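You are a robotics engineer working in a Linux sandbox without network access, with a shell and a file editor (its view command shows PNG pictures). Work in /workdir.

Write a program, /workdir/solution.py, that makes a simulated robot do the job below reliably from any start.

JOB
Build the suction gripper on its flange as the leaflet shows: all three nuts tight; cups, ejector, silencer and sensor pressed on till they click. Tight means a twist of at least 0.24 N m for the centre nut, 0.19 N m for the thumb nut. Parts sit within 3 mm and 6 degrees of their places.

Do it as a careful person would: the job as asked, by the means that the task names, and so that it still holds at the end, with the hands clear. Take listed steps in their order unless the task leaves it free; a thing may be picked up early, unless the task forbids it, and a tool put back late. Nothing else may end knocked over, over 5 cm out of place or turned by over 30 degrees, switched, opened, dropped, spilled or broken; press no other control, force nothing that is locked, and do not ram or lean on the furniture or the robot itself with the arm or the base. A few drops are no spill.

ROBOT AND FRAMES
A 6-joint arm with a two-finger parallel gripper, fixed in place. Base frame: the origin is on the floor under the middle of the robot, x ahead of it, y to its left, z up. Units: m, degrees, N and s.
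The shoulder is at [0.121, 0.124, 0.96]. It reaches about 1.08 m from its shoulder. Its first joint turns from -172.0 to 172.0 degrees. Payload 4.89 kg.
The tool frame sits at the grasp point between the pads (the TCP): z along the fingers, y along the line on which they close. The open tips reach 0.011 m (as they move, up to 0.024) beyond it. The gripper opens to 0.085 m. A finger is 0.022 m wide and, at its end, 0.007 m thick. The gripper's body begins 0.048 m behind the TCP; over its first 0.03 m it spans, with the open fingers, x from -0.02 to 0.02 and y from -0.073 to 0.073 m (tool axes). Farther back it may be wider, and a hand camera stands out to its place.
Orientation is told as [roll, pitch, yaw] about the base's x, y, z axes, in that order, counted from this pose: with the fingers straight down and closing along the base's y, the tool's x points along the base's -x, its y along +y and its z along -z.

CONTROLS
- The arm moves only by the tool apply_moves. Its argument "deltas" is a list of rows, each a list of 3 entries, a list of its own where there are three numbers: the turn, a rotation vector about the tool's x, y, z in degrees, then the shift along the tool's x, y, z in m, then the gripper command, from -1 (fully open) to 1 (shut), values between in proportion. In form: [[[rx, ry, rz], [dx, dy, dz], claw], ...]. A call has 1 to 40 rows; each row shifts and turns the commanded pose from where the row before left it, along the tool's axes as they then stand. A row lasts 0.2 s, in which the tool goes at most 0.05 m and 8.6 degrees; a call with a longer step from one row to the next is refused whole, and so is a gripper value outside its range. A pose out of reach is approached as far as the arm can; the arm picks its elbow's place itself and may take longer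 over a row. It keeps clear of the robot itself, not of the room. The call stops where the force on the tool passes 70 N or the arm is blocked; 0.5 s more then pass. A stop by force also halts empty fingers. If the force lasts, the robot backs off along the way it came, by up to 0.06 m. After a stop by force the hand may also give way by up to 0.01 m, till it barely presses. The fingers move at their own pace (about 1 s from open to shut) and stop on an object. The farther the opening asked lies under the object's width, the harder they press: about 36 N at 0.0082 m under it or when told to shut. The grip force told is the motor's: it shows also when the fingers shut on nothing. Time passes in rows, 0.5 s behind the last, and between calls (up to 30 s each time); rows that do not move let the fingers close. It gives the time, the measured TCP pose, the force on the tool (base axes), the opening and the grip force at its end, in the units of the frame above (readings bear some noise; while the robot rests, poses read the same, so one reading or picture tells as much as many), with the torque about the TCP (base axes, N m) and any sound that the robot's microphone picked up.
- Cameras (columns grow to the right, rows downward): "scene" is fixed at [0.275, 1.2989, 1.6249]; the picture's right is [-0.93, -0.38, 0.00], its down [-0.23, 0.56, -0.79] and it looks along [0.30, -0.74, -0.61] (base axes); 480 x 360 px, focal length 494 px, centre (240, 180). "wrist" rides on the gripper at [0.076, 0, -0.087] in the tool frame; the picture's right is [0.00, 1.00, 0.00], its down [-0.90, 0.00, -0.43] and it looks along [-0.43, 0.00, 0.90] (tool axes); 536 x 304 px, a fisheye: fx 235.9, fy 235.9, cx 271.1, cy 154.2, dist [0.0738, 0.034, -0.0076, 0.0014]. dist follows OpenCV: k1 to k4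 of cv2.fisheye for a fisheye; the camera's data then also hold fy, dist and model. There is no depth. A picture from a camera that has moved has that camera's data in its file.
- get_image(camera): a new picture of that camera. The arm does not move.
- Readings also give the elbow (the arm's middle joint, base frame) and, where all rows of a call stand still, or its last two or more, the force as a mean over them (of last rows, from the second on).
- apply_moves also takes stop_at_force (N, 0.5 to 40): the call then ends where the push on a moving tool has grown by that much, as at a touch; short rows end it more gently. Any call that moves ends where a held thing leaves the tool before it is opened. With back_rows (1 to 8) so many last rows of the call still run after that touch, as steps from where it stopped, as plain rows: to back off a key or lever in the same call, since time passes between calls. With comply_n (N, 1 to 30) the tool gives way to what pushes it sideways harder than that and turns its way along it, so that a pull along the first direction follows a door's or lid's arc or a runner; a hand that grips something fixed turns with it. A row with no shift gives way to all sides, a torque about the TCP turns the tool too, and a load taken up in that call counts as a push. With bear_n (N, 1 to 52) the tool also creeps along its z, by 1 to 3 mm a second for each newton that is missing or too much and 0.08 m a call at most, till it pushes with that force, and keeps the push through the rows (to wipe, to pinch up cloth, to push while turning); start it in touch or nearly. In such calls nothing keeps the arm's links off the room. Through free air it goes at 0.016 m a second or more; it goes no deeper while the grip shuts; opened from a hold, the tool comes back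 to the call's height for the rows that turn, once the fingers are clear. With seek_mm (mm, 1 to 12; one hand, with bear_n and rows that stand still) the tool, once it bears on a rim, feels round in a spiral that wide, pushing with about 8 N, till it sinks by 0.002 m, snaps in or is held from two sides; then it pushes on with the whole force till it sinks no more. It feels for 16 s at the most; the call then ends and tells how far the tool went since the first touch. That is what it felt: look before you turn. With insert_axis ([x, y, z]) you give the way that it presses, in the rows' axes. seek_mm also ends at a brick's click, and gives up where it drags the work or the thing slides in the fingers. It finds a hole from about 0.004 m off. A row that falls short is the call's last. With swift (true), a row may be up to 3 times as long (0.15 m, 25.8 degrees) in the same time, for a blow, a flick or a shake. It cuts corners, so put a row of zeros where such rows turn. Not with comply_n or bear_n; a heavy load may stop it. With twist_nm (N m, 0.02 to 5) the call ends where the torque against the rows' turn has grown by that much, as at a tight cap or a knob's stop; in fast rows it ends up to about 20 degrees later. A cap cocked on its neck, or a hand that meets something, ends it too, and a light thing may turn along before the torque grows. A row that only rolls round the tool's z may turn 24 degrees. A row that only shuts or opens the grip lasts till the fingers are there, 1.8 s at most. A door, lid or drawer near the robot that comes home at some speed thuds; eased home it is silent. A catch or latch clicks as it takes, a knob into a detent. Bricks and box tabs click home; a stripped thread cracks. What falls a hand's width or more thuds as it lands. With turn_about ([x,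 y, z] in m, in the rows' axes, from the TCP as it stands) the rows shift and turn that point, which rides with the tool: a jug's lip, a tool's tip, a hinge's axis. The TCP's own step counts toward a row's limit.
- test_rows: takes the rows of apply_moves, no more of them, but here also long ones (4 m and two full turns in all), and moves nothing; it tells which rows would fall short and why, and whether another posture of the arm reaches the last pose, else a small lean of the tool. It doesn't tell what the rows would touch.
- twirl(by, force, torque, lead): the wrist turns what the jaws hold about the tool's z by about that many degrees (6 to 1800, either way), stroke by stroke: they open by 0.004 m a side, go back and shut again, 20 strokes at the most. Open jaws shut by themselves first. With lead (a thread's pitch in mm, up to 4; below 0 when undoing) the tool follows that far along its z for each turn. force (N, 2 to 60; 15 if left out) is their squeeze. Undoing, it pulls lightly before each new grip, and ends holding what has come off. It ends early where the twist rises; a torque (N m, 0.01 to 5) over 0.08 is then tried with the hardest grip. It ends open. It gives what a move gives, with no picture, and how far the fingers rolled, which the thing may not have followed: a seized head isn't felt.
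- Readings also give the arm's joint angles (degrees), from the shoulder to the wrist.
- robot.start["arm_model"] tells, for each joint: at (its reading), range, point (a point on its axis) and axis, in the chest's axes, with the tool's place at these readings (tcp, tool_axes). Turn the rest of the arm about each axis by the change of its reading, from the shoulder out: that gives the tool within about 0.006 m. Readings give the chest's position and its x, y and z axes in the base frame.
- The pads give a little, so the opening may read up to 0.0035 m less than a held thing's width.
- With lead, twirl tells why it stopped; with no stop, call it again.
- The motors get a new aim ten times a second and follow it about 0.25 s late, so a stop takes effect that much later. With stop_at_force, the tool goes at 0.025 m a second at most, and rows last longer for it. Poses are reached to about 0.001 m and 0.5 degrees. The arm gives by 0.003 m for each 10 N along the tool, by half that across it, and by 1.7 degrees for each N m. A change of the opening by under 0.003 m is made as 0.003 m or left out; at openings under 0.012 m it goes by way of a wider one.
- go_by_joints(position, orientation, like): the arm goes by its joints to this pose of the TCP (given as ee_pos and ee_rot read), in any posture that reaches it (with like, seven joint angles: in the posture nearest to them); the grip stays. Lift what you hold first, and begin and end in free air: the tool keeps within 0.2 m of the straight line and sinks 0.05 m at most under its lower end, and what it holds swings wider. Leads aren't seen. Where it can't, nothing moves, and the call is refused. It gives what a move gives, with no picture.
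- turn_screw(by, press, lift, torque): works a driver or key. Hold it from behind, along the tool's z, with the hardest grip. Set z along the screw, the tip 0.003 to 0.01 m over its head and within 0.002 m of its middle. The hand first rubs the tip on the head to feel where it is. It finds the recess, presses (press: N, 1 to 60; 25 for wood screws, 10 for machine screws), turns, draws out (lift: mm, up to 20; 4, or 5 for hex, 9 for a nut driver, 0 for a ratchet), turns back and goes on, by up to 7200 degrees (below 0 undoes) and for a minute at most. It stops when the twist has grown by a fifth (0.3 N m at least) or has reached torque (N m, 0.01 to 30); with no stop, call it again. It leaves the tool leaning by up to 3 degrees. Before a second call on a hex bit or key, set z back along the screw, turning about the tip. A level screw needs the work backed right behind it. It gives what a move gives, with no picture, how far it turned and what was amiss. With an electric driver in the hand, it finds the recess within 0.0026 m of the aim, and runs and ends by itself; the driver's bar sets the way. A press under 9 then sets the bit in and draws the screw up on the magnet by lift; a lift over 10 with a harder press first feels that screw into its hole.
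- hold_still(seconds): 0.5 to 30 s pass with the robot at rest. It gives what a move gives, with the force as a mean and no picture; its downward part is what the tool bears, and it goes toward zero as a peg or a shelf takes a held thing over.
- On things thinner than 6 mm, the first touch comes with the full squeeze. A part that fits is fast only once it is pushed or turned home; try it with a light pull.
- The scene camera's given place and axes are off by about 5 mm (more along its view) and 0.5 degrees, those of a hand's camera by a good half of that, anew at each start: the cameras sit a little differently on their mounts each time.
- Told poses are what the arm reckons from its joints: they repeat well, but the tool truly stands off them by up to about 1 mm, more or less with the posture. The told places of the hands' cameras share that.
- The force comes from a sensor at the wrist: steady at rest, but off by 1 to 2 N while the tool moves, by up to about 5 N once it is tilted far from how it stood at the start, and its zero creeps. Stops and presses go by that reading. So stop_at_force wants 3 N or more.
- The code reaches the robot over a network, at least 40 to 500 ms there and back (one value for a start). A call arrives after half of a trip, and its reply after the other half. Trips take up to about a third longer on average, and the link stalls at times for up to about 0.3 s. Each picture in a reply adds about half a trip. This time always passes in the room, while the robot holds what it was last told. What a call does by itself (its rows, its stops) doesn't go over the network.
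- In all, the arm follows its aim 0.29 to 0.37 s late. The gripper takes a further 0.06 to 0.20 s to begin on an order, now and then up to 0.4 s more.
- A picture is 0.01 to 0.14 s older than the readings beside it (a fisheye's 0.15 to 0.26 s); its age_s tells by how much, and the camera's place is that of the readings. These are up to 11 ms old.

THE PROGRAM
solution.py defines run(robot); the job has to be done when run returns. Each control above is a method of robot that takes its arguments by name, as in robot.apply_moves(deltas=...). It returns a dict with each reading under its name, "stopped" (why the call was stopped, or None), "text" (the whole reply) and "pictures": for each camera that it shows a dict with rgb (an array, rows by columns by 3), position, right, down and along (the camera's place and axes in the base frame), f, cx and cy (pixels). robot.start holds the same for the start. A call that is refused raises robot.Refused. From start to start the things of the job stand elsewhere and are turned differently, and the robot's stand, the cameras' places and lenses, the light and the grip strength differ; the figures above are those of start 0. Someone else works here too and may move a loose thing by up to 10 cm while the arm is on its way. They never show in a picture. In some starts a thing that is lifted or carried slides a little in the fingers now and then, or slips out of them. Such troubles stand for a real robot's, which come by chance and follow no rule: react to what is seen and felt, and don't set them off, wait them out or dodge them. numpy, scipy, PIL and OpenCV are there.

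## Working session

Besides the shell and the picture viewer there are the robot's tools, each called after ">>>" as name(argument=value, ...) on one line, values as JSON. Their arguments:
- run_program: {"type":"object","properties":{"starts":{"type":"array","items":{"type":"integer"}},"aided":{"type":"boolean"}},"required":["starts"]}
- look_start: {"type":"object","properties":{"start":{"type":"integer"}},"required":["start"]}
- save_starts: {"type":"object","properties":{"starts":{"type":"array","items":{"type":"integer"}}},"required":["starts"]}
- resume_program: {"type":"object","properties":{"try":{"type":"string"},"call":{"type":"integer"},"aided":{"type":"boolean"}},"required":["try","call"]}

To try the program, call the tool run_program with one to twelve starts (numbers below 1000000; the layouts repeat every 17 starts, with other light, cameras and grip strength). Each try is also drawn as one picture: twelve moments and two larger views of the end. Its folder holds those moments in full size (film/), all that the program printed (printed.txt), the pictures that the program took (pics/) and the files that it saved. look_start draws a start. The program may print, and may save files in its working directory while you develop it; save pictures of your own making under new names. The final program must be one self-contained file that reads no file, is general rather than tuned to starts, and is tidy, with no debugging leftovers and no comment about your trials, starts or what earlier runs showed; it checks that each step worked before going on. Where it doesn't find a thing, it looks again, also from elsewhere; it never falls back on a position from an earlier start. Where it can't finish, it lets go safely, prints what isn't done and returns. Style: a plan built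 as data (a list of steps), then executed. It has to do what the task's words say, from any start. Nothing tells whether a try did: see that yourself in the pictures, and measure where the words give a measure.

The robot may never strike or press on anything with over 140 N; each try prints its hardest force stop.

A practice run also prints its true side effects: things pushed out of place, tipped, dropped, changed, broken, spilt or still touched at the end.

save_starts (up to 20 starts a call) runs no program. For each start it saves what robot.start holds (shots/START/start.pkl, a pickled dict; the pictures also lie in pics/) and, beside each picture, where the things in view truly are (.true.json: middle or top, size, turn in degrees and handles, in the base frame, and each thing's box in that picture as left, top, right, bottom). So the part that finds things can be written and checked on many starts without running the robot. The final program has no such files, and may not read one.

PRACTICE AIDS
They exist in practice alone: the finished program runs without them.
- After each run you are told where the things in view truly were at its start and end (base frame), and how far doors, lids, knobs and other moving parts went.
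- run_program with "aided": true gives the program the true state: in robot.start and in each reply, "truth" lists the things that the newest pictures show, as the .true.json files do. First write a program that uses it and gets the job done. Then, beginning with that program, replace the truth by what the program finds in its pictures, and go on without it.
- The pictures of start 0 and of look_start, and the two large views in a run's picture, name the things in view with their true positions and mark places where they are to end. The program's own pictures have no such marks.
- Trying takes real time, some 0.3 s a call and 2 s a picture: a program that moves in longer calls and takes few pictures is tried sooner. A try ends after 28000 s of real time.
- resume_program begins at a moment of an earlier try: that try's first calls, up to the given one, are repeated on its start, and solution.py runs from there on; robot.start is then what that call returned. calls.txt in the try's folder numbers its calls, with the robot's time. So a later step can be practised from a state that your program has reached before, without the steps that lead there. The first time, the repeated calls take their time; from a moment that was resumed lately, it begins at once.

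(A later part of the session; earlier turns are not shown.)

```bash
cd /workdir; cat dev/p6_job.py
```

```text
# ----------------------------------------------------------------- the plan

@dataclass(frozen=True)
class Step:
    """One part goes onto the part of an earlier step; its seat is told in that part's frame."""
    title: str
    kind: str
    onto: str
    seat: tuple
    entry: float            # the height over its seat at which it first meets its mate
    finish: str = "lower"   # or "screw", "press"
    torque: float = 0.0     # the least twist that counts as tight, N m
    pitch: float = 0.0

    def seat_on(self, built):
        return Thing(self.kind, built[self.onto].world(self.seat), built[self.onto].axes)


ENDS = {"left": -1, "right": 1}
CORNERS = [(end, side, sign) for end in ENDS for side, sign in (("far", 1), ("near", -1))]
PIN_DEPTH, SLEEVE_HEIGHT, SENSOR_DEPTH, SILENCER_DEPTH = 14.0, 24.0, 12.0, 7.0

PLAN = [
    *[Step(f"{end} pin", "pin", "flange", (PIN_X * sign, 0, BLOCK_TOP - PIN_DEPTH), PIN_DEPTH)
      for end, sign in ENDS.items()],
    Step("beam", "beam", "flange", (0, 0, BLOCK_TOP), STUD_TOP - BLOCK_TOP),
    Step("centre nut", "centre nut", "beam", (0, 0, BEAM_THICK), STUD_TOP - BLOCK_TOP - BEAM_THICK,
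         "screw", torque=0.24, pitch=1.25),
    *[Step(f"{end} cross arm", "cross arm", "beam", (GROOVE_X * sign, 0, GROOVE_FLOOR), BEAM_STUD_TOP - GROOVE_FLOOR)
      for end, sign in ENDS.items()],
    *[Step(f"{end} thumb nut", "thumb nut", f"{end} cross arm", (0, 0, ARM_THICK),
           BEAM_STUD_TOP - GROOVE_FLOOR - ARM_THICK, "screw", torque=0.19, pitch=1.0) for end in ENDS],
    *[Step(f"{side} {end} sleeve", "sleeve", f"{end} cross arm", (0, POST_Y * sign, ARM_THICK), POST_TOP - ARM_THICK)
      for end, side, sign in CORNERS],
    *[Step(f"{side} {end} cup", "cup", f"{side} {end} sleeve", (0, 0, SLEEVE_HEIGHT),
           POST_TOP - ARM_THICK - SLEEVE_HEIGHT, "press") for end, side, _ in CORNERS],
    Step("sensor", "sensor", "beam", (-SOCKET_X, 0, BEAM_THICK - SENSOR_DEPTH), SENSOR_DEPTH, "press"),
    Step("ejector", "ejector", "beam", (SOCKET_X, 0, BEAM_THICK), NIPPLE_TOP - BEAM_THICK, "press"),
    Step("silencer", "silencer", "ejector", (0, 0, EJECTOR_TOP - SILENCER_DEPTH), SILENCER_DEPTH, "press"),
]


# ------------------------------------------------------------------ looking

class Scout:
    """Finds the flange and the parts, and keeps the room up to date."""

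    def __init__(self, hand, wanted):
        self.hand, self.room, self.wanted = hand, hand.room, wanted
        self.first_views, self.examined = [], None

    def flange_hints(self):
        """Likely places of the flange: by the scene camera first, then by looking round with the hand's."""
        reach, height = self.room.reach, (self.room.level + 20) * Z
        yield from flange_guesses(self.hand.overview(), ground_grid(400 * X + height, np.eye(3), 800, 1200, 5), 5)[:3]
        for way in (0, 35, -35, 70, -70):
            spot = reach.base * (1, 1, 0) + turn(Z, way) @ X * 600 + height
            view = self.hand.look(spot, 430, reach.facing(spot))
            yield from flange_guesses(view, ground_grid(spot, np.eye(3), 400, 400, 5), 5)[:1]

    def find_flange(self):
        """The flange, its y pointing away from the robot, and the view that shows it."""
        room = self.room
        for hint in self.flange_hints():
            view = self.hand.look(hint, 240, room.reach.facing(hint), slant=20)
            closer = flange_guesses(view, ground_grid(hint, np.eye(3), 150, 150, 3), 3)
            flange = Thing("flange", np.r_[(closer[0] if len(closer) else hint)[:2], room.level])
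            flange = align(flange, [view], [], 18, 1.5, np.arange(0, 180, 4))
            flange = refine(flange, [view], [], ON_BENCH + slides((Z, 5)))
            if support(flange, [view]) > PLAUSIBLE:
                return flange.moved(0, 180 * Z * (flange.axes[:, 1] @ (flange.origin - room.reach.base) < 0)), view
        raise GiveUp("the flange was not found")

    def feel_level(self, flange):
        """The bench's height, by a touch on the flange's stud."""
        hand = self.hand
        over = self.room.reach.unwound(Pose(flange.world((0, 0, STUD_TOP + tip_reach(0) + 16)), flange.yaw + 90))
        hand.set_opening(0)
        hand.travel(over)
        felt = hand.move(over.shifted(-32 * Z), step=2, stop_at_force=4)
        level = hand.at[2] - tip_reach(0) - STUD_TOP
        hand.move(over.shifted(60 * Z))
        if not felt:
            raise Trouble("the flange's stud was not felt")
        return level

    def survey(self, shift=0):
        """Two rows of pictures over the part of the bench round the flange."""
        flange = self.room.flange
        return [self.hand.look(flange.world((side * (x + shift), y + shift / 2, 0)), 290, flange.yaw + 90,
                               slant=20, lean=5)
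                for side, y in ((1, -110), (-1, 140)) for x in range(-400, 401 - shift, 200)]

    def work_area(self):
        return self.room.flange.world((0, 60, 0)), 540, 340

    def get_bearings(self):
        """Finds the flange, calibrates the hand's camera on it and takes stock of the bench."""
        hand, room = self.hand, self.room
        flange, first = self.find_flange()
        views = [first] + [hand.look(flange.world((0, 0, 40)), 170, flange.yaw + way, slant=15) for way in (0, 180, 90)]
        flange = calibrate(flange, views, hand.mount)
        room.level = flange.origin[2] = self.feel_level(flange)
        room.fixed = [calibrate(flange, views, hand.mount)]
        wide = self.survey()
        flange = refine(room.flange, views + wide, [], ON_BENCH, (4, 3, 2, 2, 1.5, 1.5), mount=hand.mount)
        room.fixed = [flange, replace(flange, kind="nest")]
        room.fixed.append(Search(wide, room.fixed, flange.axes, *self.work_area()).leaflet())
        self.take_stock(wide, *self.work_area(), lying=True)
        self.first_views = views + wide

    def take_stock(self, views, centre, half_x, half_y, lying=False):
        """Brings what is known of a patch of the bench up to date; new parts are taken to stand, unless lying."""
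        room, axes, doubtful = self.room, self.room.flange.axes, []

        def within(points):
            return (abs((points - centre) @ axes[:, :2]) < (half_x, half_y)).all(-1)

        for part in [part for part in room.loose if within(part.middle)]:
            others = around(room.things, part)
            near = [view for view in showing(views, part.middle, things=others)
                    if view.unhidden(part.points, others).mean() > 0.5]
            if near:
                score, fit = max((settled(part.moved(0, end * Z), near, others) for end in SORTS[part.kind].alike),
                                 key=lambda fit: fit[0])
                part.origin, part.axes = fit.origin, fit.axes
                if score < PLAUSIBLE:
                    room.loose.remove(part)
                    doubtful.append((score, part))
        search = Search(views, room.things + room.phantoms, axes, centre, half_x, half_y)
        for kind in SORTS:
            room.loose += search.find(kind, self.missing(kind), [np.eye(3)])
        for kind in SORTS if lying else ():
            room.loose += search.find(kind, self.missing(kind), SORTS[kind].fallen)
        for score, part in doubtful:
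            if self.missing(part.kind) and score > FAINT and not any(overlap(part, other) for other in room.loose):
                room.loose.append(part)
                search.blank([part])
            elif self.missing(part.kind):
                room.lose(part)
        room.clutter = np.concatenate([room.clutter[~within(room.clutter)], search.clutter()])

    def missing(self, kind):
        return self.wanted[kind] - sum(part.kind == kind for part in self.room.loose)

    def search_round(self, place):
        flange = self.room.flange
        views = [self.hand.look(place + flange.axes @ (side * 70, -20, 0), 290, flange.yaw + 90, slant=12)
                 for side in SIDES]
        self.take_stock(views, place, 220, 180)

    def hunt(self, kind, centre, half_x, half_y, most):
        """Repeats some of the first pictures, and looks for a part of this kind in what has changed since."""
        hand, room = self.hand, self.room
        points = room.obstacles()
        clear = [view for view in self.first_views if min(room.gaps(view.tool, FINGER_SWEEP, points) or [0]) > WAY_GAP]
        nearest = sorted(clear, key=lambda view: np.linalg.norm(view.eye - centre)
                         + 200 * ~view.shows(view.project(centre[None]))[0])[:most]
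        pairs = [(view, hand.look_from(view.tool)) for view in clear if view in nearest]
        hunt = Hunt(kind, pairs, room.fixed, room.loose, room.level)
        for rough in hunt.find(ground_grid(centre, room.flange.axes, half_x, half_y, 3.5), 3.5):
            views = [hand.look(rough.middle, 165 + 0.5 * rough.shape.radius, room.flange.yaw + way, lean=8,
                               past=room.fixed) for way in (0, 90, 180)]
            self.examined = hunt.examine(rough, views)
            if self.examined:
                room.loose.append(self.examined)
                room.clutter = room.clutter[apart(room.clutter, rough.middle) > rough.shape.radius + 15]
                return

    def searches(self, kind):
        """Looks ever more widely; yields after each search."""
        room = self.room
        for part in [part for part in room.lost if part.kind == kind][::-1]:
            place = np.r_[part.middle[:2], room.level]
            if room.stands(part):
                yield self.search_round(place)
            yield self.hunt(kind, place, 200, 200, most=7)
        yield self.take_stock(self.survey(100), *self.work_area())
        yield self.hunt(kind, *self.work_area(), most=len(self.first_views))
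        yield self.take_stock(self.survey(), *self.work_area(), lying=True)

    def search_for(self, kind):
        """Looks for the missing parts of this kind; in the end, one that is known will do."""
        if self.missing(kind):
            any(not self.missing(kind) for _ in self.searches(kind))
        self.room.lost = [part for part in self.room.lost if part.kind != kind]
        if self.missing(kind) == self.wanted[kind]:
            raise GiveUp(f"no {kind} was found")

    def confirm(self, part):
        """The part as it is seen from close by; None if it is no longer there."""
        room = self.room
        grasp = room.straight_grasp(part)
        view = self.hand.look(part.middle, 165 + 0.4 * part.shape.radius, grasp and grasp.pose.yaw, past=room.fixed)
        self.take_stock([view], np.r_[part.middle[:2], room.level], *[70 + part.shape.radius] * 2)
        return next((seen for seen in room.loose if seen.kind == part.kind and apart(seen.middle, part.middle) < 12),
                    None)

    def sight(self, kind):
        """The loose part of this kind that is most in the way, just seen from close by."""
        room = self.room
        for _ in range(6):
            self.examined = None
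            self.search_for(kind)
            part = self.examined or self.confirm(min((part for part in room.loose if part.kind == kind),
                                                     key=lambda part: apart(part.middle, room.flange.origin)))
            if part:
                return part
        raise Trouble(f"the {kind} is never where it was last seen")

    def measure(self, part):
        """Corrects, in place, a mounted part that has some play."""
        view = self.hand.look(part.middle, 140 + 0.6 * part.shape.radius, part.yaw + 90 * (part.kind == "beam"))
        others = around(self.room.things, part)
        fit = refine(part, [view], others, slides((X, 2), (Y, 2)) + spins((Z, 2)), (5, 3, 2, 1.5))
        if part.kind == "beam":
            fit = right_way_round(fit, [view], others)
        if edge_support(fit, [view], others) > 0.5:
            part.origin, part.axes = fit.origin, fit.axes


# ------------------------------------------------------------------ the work

ATTEMPTS = 9
CARRIERS = ("beam", "cross arm")
SEATED = 2.2            # the most that a part's top may stand off its due height
ASTRAY = 7.0            # how far beside its seat a part may be when it finds a hole
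TORQUE_MARGIN = 1.5


class Fitter:
    """Carries out the steps."""

    def __init__(self, robot, plan):
        self.plan = plan
        self.room = Room(Reach(robot.start))
        self.hand = Hand(robot, self.room)
        self.scout = Scout(self.hand, Counter(step.kind for step in plan))
        self.built = {}
        self.tight = False

    def persist(self, title, action):
        """Repeats the action till it tells of success, and clears the hand after each trouble."""
        troubled = False
        for _ in range(ATTEMPTS):
            try:
                if troubled:
                    self.hand.recover()
                troubled = False
                if action():
                    return
            except Trouble as trouble:
                print(f"{title}: {trouble}")
                troubled = True
        raise GiveUp(f"all attempts at the {title} failed")

    def prepare(self):
        self.scout.get_bearings()
        self.built["flange"] = self.room.flange
        seats = dict(self.built)
        for step in self.plan:
            seats[step.title] = step.seat_on(seats)
        self.room.to_come = [seats[step.title] for step in self.plan]
        return True

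    def carry_out(self, step):
        seat, vacant = step.seat_on(self.built), True

        def attempt():
            nonlocal vacant
            if vacant:
                self.make_room(step)
                self.fetch(step.kind)
                vacant = False
                self.put_on(step, seat)
            vacant = not self.verify(step, seat)
            return not vacant

        self.persist(step.title, attempt)
        self.built[step.title] = seat
        self.scout.wanted[step.kind] -= 1
        if step.kind in CARRIERS or step.finish == "screw":
            carrier = seat if step.kind in CARRIERS else self.built[step.onto]
            self.persist(step.title, lambda: self.scout.measure(carrier) or True)

    def leave(self):
        """Ends with the hand empty, open and well above the work."""
        for _ in range(2):
            try:
                self.hand.recover()
                self.hand.ask_opening(FULL_OPENING)
                self.hand.move(self.hand.pose.shifted(60 * Z))
                return
            except Trouble as trouble:
                print(f"leaving: {trouble}")

    # Getting a part

    def relay(self, part, dearest=TOO_COSTLY):
        """Moves the part to where it is handier; tells whether there was a way to."""
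        way = part and self.room.relaying(part)
        if not way or way[1].cost > dearest:
            return False
        self.hand.take(*way[:2])
        self.hand.set_down(way[2])
        return True

    def make_handier(self, part):
        """Moves the part or, where the fingers have little room, a neighbour; tells whether one was moved."""
        neighbours = sorted(around(self.room.loose, part, 20), key=lambda other: apart(other.middle, part.middle))
        return (self.relay(part, SNUG) or any(self.relay(self.scout.confirm(other), SNUG) for other in neighbours[:2])
                or self.relay(part))

    def make_room(self, step):
        """Moves out the parts that would be hard to take once the beam and the cross arms are over them."""
        room = self.room
        for part in list(room.loose) if step.kind in CARRIERS else ():
            last = max(i for i, later in enumerate(self.plan) if later.kind == part.kind)
            by_then = room.to_come[self.plan.index(step):last]
            if part in room.loose and any(seat.kind in CARRIERS for seat in around(by_then, part, 40)):
                now, then = room.straight_grasp(part), room.straight_grasp(part, by_then)
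                if not then or then.cost > max(7, now.cost + 1):
                    self.relay(self.scout.confirm(part))

    def fetch(self, kind):
        """Ends holding a part of this kind upright, in the grip to mount it with."""
        for moves in range(6):
            part = self.scout.sight(kind)
            grasp = self.room.stands(part) and self.room.straight_grasp(part)
            if grasp and grasp.cost < 14 + 15 * moves or not self.make_handier(part):
                if not grasp:
                    self.room.lose(part)
                    raise Trouble(f"there is no way to take the {kind}")
                self.hand.take(part, grasp)
                return
        raise Trouble(f"the {kind} could not be set down for a good grip")

    # Mounting it

    def put_on(self, step, seat):
        hand, room = self.hand, self.room
        self.tight, hand.heard = False, ""
        hand.grasp = replace(hand.grasp, opening=hand.grasp.grip.width + 10)
        period = 90 if seat.shape.round else SORTS[step.kind].period
        options = room.placings(hand.load, seat, hand.grasp.opening, period, room.obstacles())
        if not options:
            raise Trouble("there is no room for the hand at the seat")
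        over = options[0][1].shifted((step.entry + 10) * Z)
        hand.travel(hand.hover(over.shifted(-17 * Z)))
        hand.move(over, step=15)
        self.lower(step, seat)
        if step.finish == "press" and not hand.clicked:
            hand.rest(8, bear_n=28)
        if step.finish == "screw":
            self.tighten(step)
        room.fixed.append(seat)
        hand.let_go()

    def lower(self, step, seat):
        """Lowers the load onto its mate, and feels for the hole where it stops short."""
        hand = self.hand
        enough = {"lower": 1.5, "screw": step.entry - 3, "press": step.entry - 4}[step.finish]

        def gap():
            return hand.held.origin[2] - seat.origin[2]

        hand.move(hand.aim.shifted(-(gap() + 2) * Z), step=2.5, stop_at_force=6)
        for _ in range(3):
            before = gap()
            if before < enough or hand.clicked:
                break
            hand.rest(3, bear_n=12, seek_mm=5)
            if apart(hand.held.origin, seat.origin) > ASTRAY:
                raise Trouble(f"the {step.kind} does not find its seat")
            if gap() > before - 1 and not seat.shape.round:
                hand.roll([0.7] * 3 + [-0.7] * 6 + [0.7] * 3, bear_n=8)
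        if gap() > step.entry - 2.5 and not hand.clicked:
            raise Trouble(f"the {step.kind} does not go on")
        if gap() < -SEATED and not hand.clicked:
            raise Trouble(f"the {step.kind} went past its seat")

    def tighten(self, step):
        """Spins the nut down; the jaws let go of it between strokes."""
        self.hand.load = None
        for _ in range(5):
            stopped = self.hand.call("twirl", by=1800, torque=TORQUE_MARGIN * step.torque, lead=step.pitch)
            if stopped:
                self.tight = "rose to the torque" in stopped and "crack" not in self.hand.heard
                return

    # Checking it

    def feel(self, step, seat, push=0):
        """Sets the finger tips on the part, and tells how high it stood over its seat; None if it is not there."""
        hand, room, sort = self.hand, self.room, SORTS[step.kind]
        grasp = room.straight_grasp(seat)
        if not grasp:
            raise Trouble("there is no room for the hand at the seat")
        top = replace(grasp.pose, at=seat.world((0, 0, sort.top + tip_reach(sort.straddle))))
        hand.ask_opening(sort.straddle)
        hand.travel(hand.hover(top.shifted(max(0, step.entry - 15) * Z)))
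        hand.await_fingers()
        felt = hand.touch(top)
        height = hand.at[2] - top.at[2]
        if felt and push:
            hand.rest(10, bear_n=push)
        hand.rise()
        return height if felt and height > -SEATED else None

    def home(self, step, height):
        return height < SEATED and {"lower": True, "screw": self.tight, "press": self.hand.clicked}[step.finish]

    def verify(self, step, seat):
        """Whether the part sits home and fast. If not, the seat is left vacant for another attempt."""
        room = self.room
        room.fixed = [thing for thing in room.fixed if thing is not seat] + [seat]
        height = self.feel(step, seat)
        if height is not None and height < step.entry - 2 and not self.home(step, height) and step.finish != "screw":
            self.feel(step, seat, push=32 if step.finish == "press" else 10)
            height = self.feel(step, seat)
        if height is not None and self.home(step, height):
            return True
        room.fixed.remove(seat)
        if height is not None and height < step.entry - 2:
            room.loose.append(seat.moved(height * Z))
            if step.finish == "screw":
                self.undo(step, room.loose[-1])
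        elif self.scout.missing(step.kind) and not any(part.kind == step.kind for part in room.lost):
            room.lose(seat)
        return False

    def undo(self, step, nut):
        """Takes off a nut that has caught its thread badly, and puts it back on the bench."""
        hand = self.hand
        hand.grip(nut, self.room.straight_grasp(nut))
        load, hand.load = hand.load, None
        for _ in range(4):
            if hand.call("twirl", by=-1800, torque=2 * TORQUE_MARGIN * step.torque, lead=-step.pitch):
                break
        hand.set_opening(0)
        hand.load = load
        hand.recover()


def run(robot):
    fitter = Fitter(robot, PLAN)
    try:
        fitter.persist("survey of the bench", fitter.prepare)
        for step in PLAN:
            fitter.carry_out(step)
        print("The gripper is built.")
    except Exception as reason:
        print(f"Stopped ({type(reason).__name__}): {reason}.")
        print("Not done:", ", ".join(step.title for step in PLAN if step.title not in fitter.built))
    fitter.leave()
```

```bash
cd /workdir; cat dev/p1_shapes.py
```

```text
"""Builds the suction gripper on its flange, step by step as the leaflet shows.

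Lengths are in millimetres, angles in degrees and forces in newtons; they are
converted where the robot is spoken to. Places are in the robot's base frame.
"""
from collections import Counter
from dataclasses import dataclass, field, replace
from functools import cached_property, lru_cache
from itertools import product

import cv2
import numpy as np
from scipy import ndimage
from scipy.optimize import least_squares
from scipy.spatial import KDTree
from scipy.spatial.distance import cdist
from scipy.spatial.transform import Rotation

X, Y, Z = np.eye(3)
FINGERS_DOWN = np.diag([-1.0, 1.0, -1.0])


class Trouble(Exception):
    """An attempt went wrong; the step may be tried again."""


class GiveUp(Exception):
    """The job cannot be finished."""


# ---------------------------------------------------------------- geometry

def turn(axis, degrees=1.0):
    return Rotation.from_rotvec(np.asarray(axis, float) * degrees, degrees=True).as_matrix()


def unit(v):
    return v / np.maximum(np.linalg.norm(v, axis=-1, keepdims=True), 1e-9)


def bearing(v):
    return float(np.degrees(np.arctan2(v[1], v[0])))


def wrap(degrees, period=360.0):
    return (degrees + period / 2) % period - period / 2


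def apart(a, b):
    """Distance seen from above."""
    return np.linalg.norm((np.asarray(a) - b)[..., :2], axis=-1)


def spread(low, high, step, least=1):
    """Evenly spaced values strictly between two ends."""
    n = max(least, round((high - low) / step))
    return low + (np.arange(n) + 0.5) * (high - low) / n


def spokes(radius, step, least):
    a = spread(0, 2 * np.pi, step / max(radius, 0.1), least)
    return np.stack([np.cos(a), np.sin(a), 0 * a], 1)


def circle(centre, radius):
    out = spokes(radius, 2.5, 14)
    return centre + radius * out, np.cross(Z, out)


def segment(a, b):
    length = np.linalg.norm(b - a)
    s = spread(0.6, length - 0.6, 2.5 + length / 50)
    return a + np.outer(s, unit(b - a)), np.tile(unit(b - a), (len(s), 1))


def joined(pieces):
    return tuple(np.concatenate(column) for column in zip(*pieces))


# ------------------------------------------------------------------ shapes

class Round:
    """An upright cylinder or cone."""

    def __init__(self, paint, z0, z1, r0, r1=None, x=0.0, y=0.0):
        self.paint, self.z0, self.z1, self.r0 = paint, z0, z1, r0
        self.r1 = r0 if r1 is None else r1
        self.axis = np.array([x, y, 0.0])
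        self.hull = np.concatenate([circle(self.axis + z * Z, self.radius(z))[0] for z in (z0, z1)])

    def radius(self, z):
        return self.r0 + (self.r1 - self.r0) * (z - self.z0) / (self.z1 - self.z0)

    def depth(self, p):
        z = p[..., 2]
        return np.minimum(np.minimum(z - self.z0, self.z1 - z), self.radius(z) - apart(p, self.axis))

    def blocks(self, starts, ways):
        """Which of these rays pass through the solid."""
        middle = self.axis + (self.z0 + self.z1) / 2 * Z
        half = np.hypot(max(self.r0, self.r1), (self.z1 - self.z0) / 2)
        first = np.maximum(((middle - starts) * ways).sum(1) - half, 0)
        steps = first[:, None] + np.r_[0, np.arange(0.7, 2 * half, 1.2)]
        return (self.depth(starts[:, None] + steps[..., None] * ways[:, None]) > 0.03).any(1)

    def edges(self, eye):
        low, high = self.axis + self.z0 * Z, self.axis + self.z1 * Z
        out = [circle(low, self.r0), circle(high, self.r1)]
        ratio = self.radius(eye[2]) / apart(eye, self.axis)
        if abs(ratio) < 1:
            for side in (-1, 1):
                way = turn(Z, bearing(eye - self.axis) + side * np.degrees(np.arccos(ratio))) @ X
                out.append(segment(low + self.r0 * way, high + self.r1 * way))
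        return out

    def skin(self, step):
        out = []
        slope = (self.r1 - self.r0) / (self.z1 - self.z0)
        for z in spread(self.z0, self.z1, step):
            way = spokes(self.radius(z), step, 8)
            out.append((self.axis + z * Z + self.radius(z) * way, unit(way - slope * Z)))
        for z, full, up in ((self.z0, self.r0, -Z), (self.z1, self.r1, Z)):
            for r in spread(0, full, step):
                way = spokes(r, step, 3)
                out.append((self.axis + z * Z + r * way, np.tile(up, (len(way), 1))))
        return joined(out)


class Block:
    """A box along the axes of its part."""

    def __init__(self, paint, xs, ys, zs):
        self.paint = paint
        self.low, self.high = np.sort(np.array([xs, ys, zs], float), axis=1).T

    @cached_property
    def hull(self):
        return joined(self.edges(None))[0]

    def depth(self, p):
        return np.minimum(p - self.low, self.high - p).min(-1)

    def blocks(self, starts, ways):
        """Which of these rays pass through the solid."""
        ends = (np.array([self.low + 0.03, self.high - 0.03])[:, None] - starts) / (ways + 1e-12)
        return ends.max(0).min(1) > np.maximum(ends.min(0).max(1), 0)

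    def distance(self, p):
        beyond = np.maximum(self.low - p, p - self.high)
        return np.linalg.norm(np.maximum(beyond, 0), axis=-1) + np.minimum(beyond.max(-1), 0)

    def edges(self, eye):
        out = []
        for ends in product((False, True), repeat=3):
            corner = np.where(ends, self.high, self.low)
            for k in np.flatnonzero(~np.array(ends)):
                out.append(segment(corner, np.where(np.arange(3) == k, self.high, corner)))
        return out

    def skin(self, step):
        out = []
        for k, (level, sign) in product(range(3), ((self.low, -1), (self.high, 1))):
            ticks = [[level[k]] if j == k else spread(self.low[j], self.high[j], step) for j in range(3)]
            points = np.array(list(product(*ticks)))
            out.append((points, np.tile(sign * np.eye(3)[k], (len(points), 1))))
        return joined(out)


class Shape:
    """Solids, and holes (x, y, z, radius) in their faces; the origin is the middle of the foot."""

    def __init__(self, solids, holes=(), step=3.0):
        self.solids, self.holes = solids, holes
        skins = [solid.skin(step) for solid in solids]
        points, normals = joined(skins)
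        paints = np.concatenate([[s.paint] * len(p) for s, (p, _) in zip(solids, skins)])
        bare = self.depth(points + 0.5 * normals) < 0
        self.cloak = points[bare]
        for x, y, z, r in holes:
            bare &= np.linalg.norm(points - (x, y, z), axis=1) > r + 1
        self.points, self.normals, self.paints = points[bare], normals[bare], paints[bare]
        self.hull = np.concatenate([solid.hull for solid in solids])
        self.round = all(isinstance(solid, Round) for solid in solids)
        self.middle = (self.points.min(0) + self.points.max(0)) / 2
        self.radius = np.linalg.norm(self.points - self.middle, axis=1).max() + step / 2

    def depth(self, p):
        return np.max([solid.depth(p) for solid in self.solids], axis=0)

    def edges(self, eye):
        lines = [line for solid in self.solids for line in solid.edges(eye)]
        return joined(lines + [circle(np.array(hole[:3], float), hole[3]) for hole in self.holes])


SIDES = (-1, 1)
PIN_X, SOCKET_X, GROOVE_X, POST_Y = 22.0, 60.0, 105.0, 50.0
NEST_TOP, BASE_TOP, BLOCK_TOP, STUD_TOP = 10.0, 14.0, 44.0, 74.0
BEAM_THICK, GROOVE_FLOOR, BEAM_STUD_TOP, NIPPLE_TOP = 16.0, 11.0, 34.0, 26.0
ARM_THICK, POST_TOP, EJECTOR_TOP = 12.0, 45.0, 34.0

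SHAPES = {
    "flange": Shape(
        [Block("grey", (-55, 55), (-55, 55), (0, BASE_TOP)),
         Block("grey", (-33.8, 33.8), (-25.4, 25.4), (BASE_TOP, BLOCK_TOP)),
         Round("steel", BLOCK_TOP, STUD_TOP, 3.8)],
        [(42 * i, 42 * j, BASE_TOP, 4.3) for i, j in product(SIDES, SIDES)]
        + [(PIN_X * i, 0, BLOCK_TOP, 4.4) for i in SIDES], step=4.0),
    "nest": Shape(
        [Block("grey", *[(55.5 * i, 70 * i), (25 * j, 70 * j)][::order], (0, NEST_TOP))
         for i, j, order in product(SIDES, SIDES, SIDES)], step=4.0),
    "leaflet": Shape([Block("grey", (-212, 212), (0, 2), (0, 303))], step=10.0),
    "pin": Shape([Round("steel", 0.4, 27.5, 3.75)], step=2.0),
    "beam": Shape(
        [Block("orange", (-93.3, 93.3), (-18, 18), (0, BEAM_THICK))]
        + [Block("orange", (93.3 * i, 116.7 * i), (-18, 18), (0, GROOVE_FLOOR)) for i in SIDES]
        + [Block("orange", (116.7 * i, 125 * i), (-18, 18), (0, BEAM_THICK)) for i in SIDES]
        + [Round("steel", GROOVE_FLOOR, BEAM_STUD_TOP - 0.5, 2.9, x=GROOVE_X * i) for i in SIDES]
        + [Round("brass", BEAM_THICK, NIPPLE_TOP - 0.5, 4.0, x=SOCKET_X)],
        [(0, 0, BEAM_THICK, 4.55), (-SOCKET_X, 0, BEAM_THICK, 5.2)]
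        + [(PIN_X * i, 0, BEAM_THICK, 4.25) for i in SIDES], step=4.0),
    "centre nut": Shape([Round("black", 0, 7, 9), Round("black", 7, 22, 18.1)], [(0, 0, 22, 4.35)]),
    "cross arm": Shape(
        [Block("metal", (-11, 11), (-61.5, 61.5), (0, ARM_THICK))]
        + [Round("brass", ARM_THICK, POST_TOP - 0.5, 3.4, y=POST_Y * i) for i in SIDES],
        [(0, 0, ARM_THICK, 3.65)]),
    "thumb nut": Shape([Round("metal", 0, 4, 7), Round("metal", 4, 16, 12.5)], [(0, 0, 16, 3.2)]),
    "sleeve": Shape([Round("metal", 0, 23.6, 8)], [(0, 0, 23.6, 3.65), (0, 0, 0, 3.65)]),
    "cup": Shape([Round("blue", 0, 11.5, 9.3), Round("blue", 11.5, 16.5, 9.3, 11.8),
                  Round("blue", 18, 25, 9, 14.85)]),
    "sensor": Shape([Round("steel", 0, 12, 4.9), Round("steel", 12, 38, 7.9), Round("yellow", 38, 49.7, 7.9)]),
    "ejector": Shape([Block("green", (-16, 16), (-13.8, 13.8), (0, 25.7)), Round("brass", 25.7, EJECTOR_TOP, 8.8)],
                     [(0, 0, EJECTOR_TOP, 5.1)]),
    "silencer": Shape([Round("brown", 0, 7, 4.4), Round("brown", 7, 24.6, 9, 6.8)]),
}


@dataclass(eq=False)
class Thing:
    """A shape at a place."""
    kind: str
    origin: np.ndarray
    axes: np.ndarray = field(default_factory=lambda: np.eye(3))

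    @property
    def shape(self):
        return SHAPES[self.kind]

    @property
    def middle(self):
        return self.world(self.shape.middle)

    @property
    def yaw(self):
        return bearing(self.axes[:, 0])

    @property
    def tilt(self):
        return round(np.degrees(np.arccos(np.clip(self.axes[2, 2], -1, 1))))

    @property
    def next_tilt(self):
        """What one turn of the hand can bring the tilt down to."""
        return 90 if self.tilt > 120 else 0

    @property
    def upright(self):
        return self.tilt < 25

    @property
    def points(self):
        return self.world(self.shape.points)

    @property
    def floor(self):
        return self.world(self.shape.hull)[:, 2].min()

    def world(self, p):
        return np.asarray(p, float) @ self.axes.T + self.origin

    def local(self, p):
        return (p - self.origin) @ self.axes

    def moved(self, shift, spin=(0, 0, 0), pivot=None):
        rotation = turn(spin)
        pivot = self.middle if pivot is None else pivot
        return replace(self, origin=pivot + rotation @ (self.origin - pivot) + shift, axes=rotation @ self.axes)

    def seen_from(self, frame):
        return replace(self, origin=frame.local(self.origin), axes=frame.axes.T @ self.axes)

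    def carried_by(self, frame):
        return replace(self, origin=frame.world(self.origin), axes=frame.axes @ self.axes)

    def hides(self, points, eye):
        """Which of the points lie in or behind this thing, seen from the eye."""
        rays = unit(eye - points)
        along = ((self.middle - points) * rays).sum(1)
        aside = np.linalg.norm(points + along[:, None] * rays - self.middle, axis=1)
        near = (aside < self.shape.radius) & (along > -self.shape.radius)
        hidden = np.zeros(len(points), bool)
        if near.any():
            starts, ways = self.local(points[near] + 0.5 * rays[near]), rays[near] @ self.axes
            hidden[near] = np.any([solid.blocks(starts, ways) for solid in self.shape.solids], axis=0)
        return hidden


# -------------------------------------------------------------- the gripper

FULL_OPENING = 85.0
CAMERA_AT = np.array([76.0, 0.0, -87.0])


def tip_reach(opening):
    """How far the finger tips stand beyond the TCP; they swing on a parallel linkage."""
    return float(np.sqrt(57.1 ** 2 - (opening / 2 - 4.9) ** 2) - 32.8)


@lru_cache
def finger_blocks(opening):
    """Both fingers with their links, in the tool frame."""
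    half, tip = opening / 2, tip_reach(opening)
    pieces = ((11, 7, 0), (11, 12, 8), (20, 17, 32), (14, 33, 39), (20, max(31, 58 - half), 62))
    return [Block("black", (-x, x), (side * half, side * (half + out)), (-70, tip - back))
            for side, (x, out, back) in product(SIDES, pieces)]


def pad_sweeps(width, opening):
    """The space that the pads pass through as they close on a part, in the tool frame."""
    return [Block("black", (-11, 11), (side * (width / 2 - 1.5), side * opening / 2), (-10, tip_reach(width) - 2.5))
            for side in SIDES]


FINGER_SWEEP = [Block("black", (-20, 20), (-76, 76), (-70, -21)), Block("black", (-20, 20), (-60, 60), (-70, -8)),
                Block("black", (-11, 11), (-55, 55), (-70, 12)), Block("black", (-11, 11), (-36, 36), (-70, 24))]
PALM = Block("black", (-20, 20), (-25, 25), (-100, -49))
HAND_BLOCKS = [Block("black", (-20, 20), (-64, 64), (-100, -48)),
               Block("black", (-57, 40), (-45, 45), (-290, -70)),
               Block("black", (40, 104), (-18, 18), (-125, -76))]


@dataclass(frozen=True, eq=False)
class Pose:
    """The TCP's place, the way the camera faces (yaw) and how far the fingers lean that way."""
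    at: np.ndarray
    yaw: float
    lean: float = 0.0

    @cached_property
    def axes(self):
        return turn(Z, self.yaw) @ turn(Y, -self.lean) @ FINGERS_DOWN

    @staticmethod
    def of(at, axes, near_yaw=0.0):
        yaw = near_yaw + wrap(bearing(axes[:, 1]) - 90 - near_yaw)
        return Pose(at, yaw, bearing((-axes[2, 2], axes[:, 2] @ turn(Z, yaw) @ X)))

    def shifted(self, by):
        return replace(self, at=self.at + by)

    def world(self, p):
        return np.asarray(p, float) @ self.axes.T + self.at

    def local(self, p):
        return (p - self.at) @ self.axes

    def is_like(self, other):
        return np.linalg.norm(self.at - other.at) < 8 and abs(self.axes - other.axes).max() < 0.3

    def steps_to(self, goal, step):
        """Poses on the straight way to the goal, no farther apart than one row may go."""
        change = (goal.at - self.at, goal.yaw - self.yaw, goal.lean - self.lean)
        n = int(np.ceil(max(np.linalg.norm(change[0]) / step, np.hypot(*change[1:]) / 7.5, 0.5)))
        return [Pose(self.at + s * change[0], self.yaw + s * change[1], self.lean + s * change[2])
                for s in np.arange(1, n + 1) / n]


class Reach:
    """Closed-form kinematics of the arm, with the link lengths read from its model."""

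    def __init__(self, start):
        model = start["arm_model"]
        points = 1e3 * (np.array(model["point"]) + start["chest position"])
        side = np.array(model["axis"][1])
        flat = points - np.outer((points - points[0]) @ side, side)
        self.base = points[0]
        self.offsets = (points - points[0]) @ side
        self.upper, self.fore = (np.linalg.norm(flat[a] - flat[b]) for a, b in ((3, 1), (4, 3)))
        to_tcp = 1e3 * (np.array(model["tcp"]) - model["point"][5])
        self.wrist, self.hand = abs(to_tcp @ model["axis"][5]), abs(to_tcp @ model["axis"][6])

    def posture(self, pose, spare=12.0):
        """The last joint's angle and the corners of the arm from the elbow on; None without some reach to spare."""
        tool = pose.axes
        top = pose.at - self.hand * tool[:, 2]
        radius = apart(top, self.base)
        if radius < self.offsets[6] + 90:
            return None
        first = bearing(top - self.base) - np.degrees(np.arcsin(self.offsets[6] / radius))
        ahead, side, _ = turn(Z, first).T
        outward = unit(np.cross(tool[:, 2], side))
        knuckle = top - self.wrist * outward
        r, h = (knuckle - self.base) @ ahead, knuckle[2] - self.base[2]
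        span = np.hypot(r, h)
        if not 190 < span < self.upper + self.fore - spare:
            return None
        rise = np.arctan2(h, r) + np.arccos((span ** 2 + self.upper ** 2 - self.fore ** 2) / (2 * span * self.upper))
        elbow = self.base + self.upper * (np.cos(rise) * ahead + np.sin(rise) * Z) + self.offsets[3] * side
        last = bearing((-outward @ tool[:, 0], outward @ tool[:, 1]))
        last += 360 * round((first - pose.yaw - last) / 360)
        if abs(last) > 172 - spare:
            return None
        return last, np.array([elbow, knuckle + (self.offsets[4] - self.offsets[5]) * side, knuckle, top])

    def facing(self, point):
        """The yaw at which the last joint is mid-range over this point."""
        return bearing(point - self.base) - np.degrees(np.arcsin(min(1, self.offsets[6] / apart(point, self.base))))

    def unwound(self, pose):
        """The same pose with its yaw on the turn that the last joint can make."""
        middle = self.facing(pose.at)
        return replace(pose, yaw=middle + wrap(pose.yaw - middle))
```

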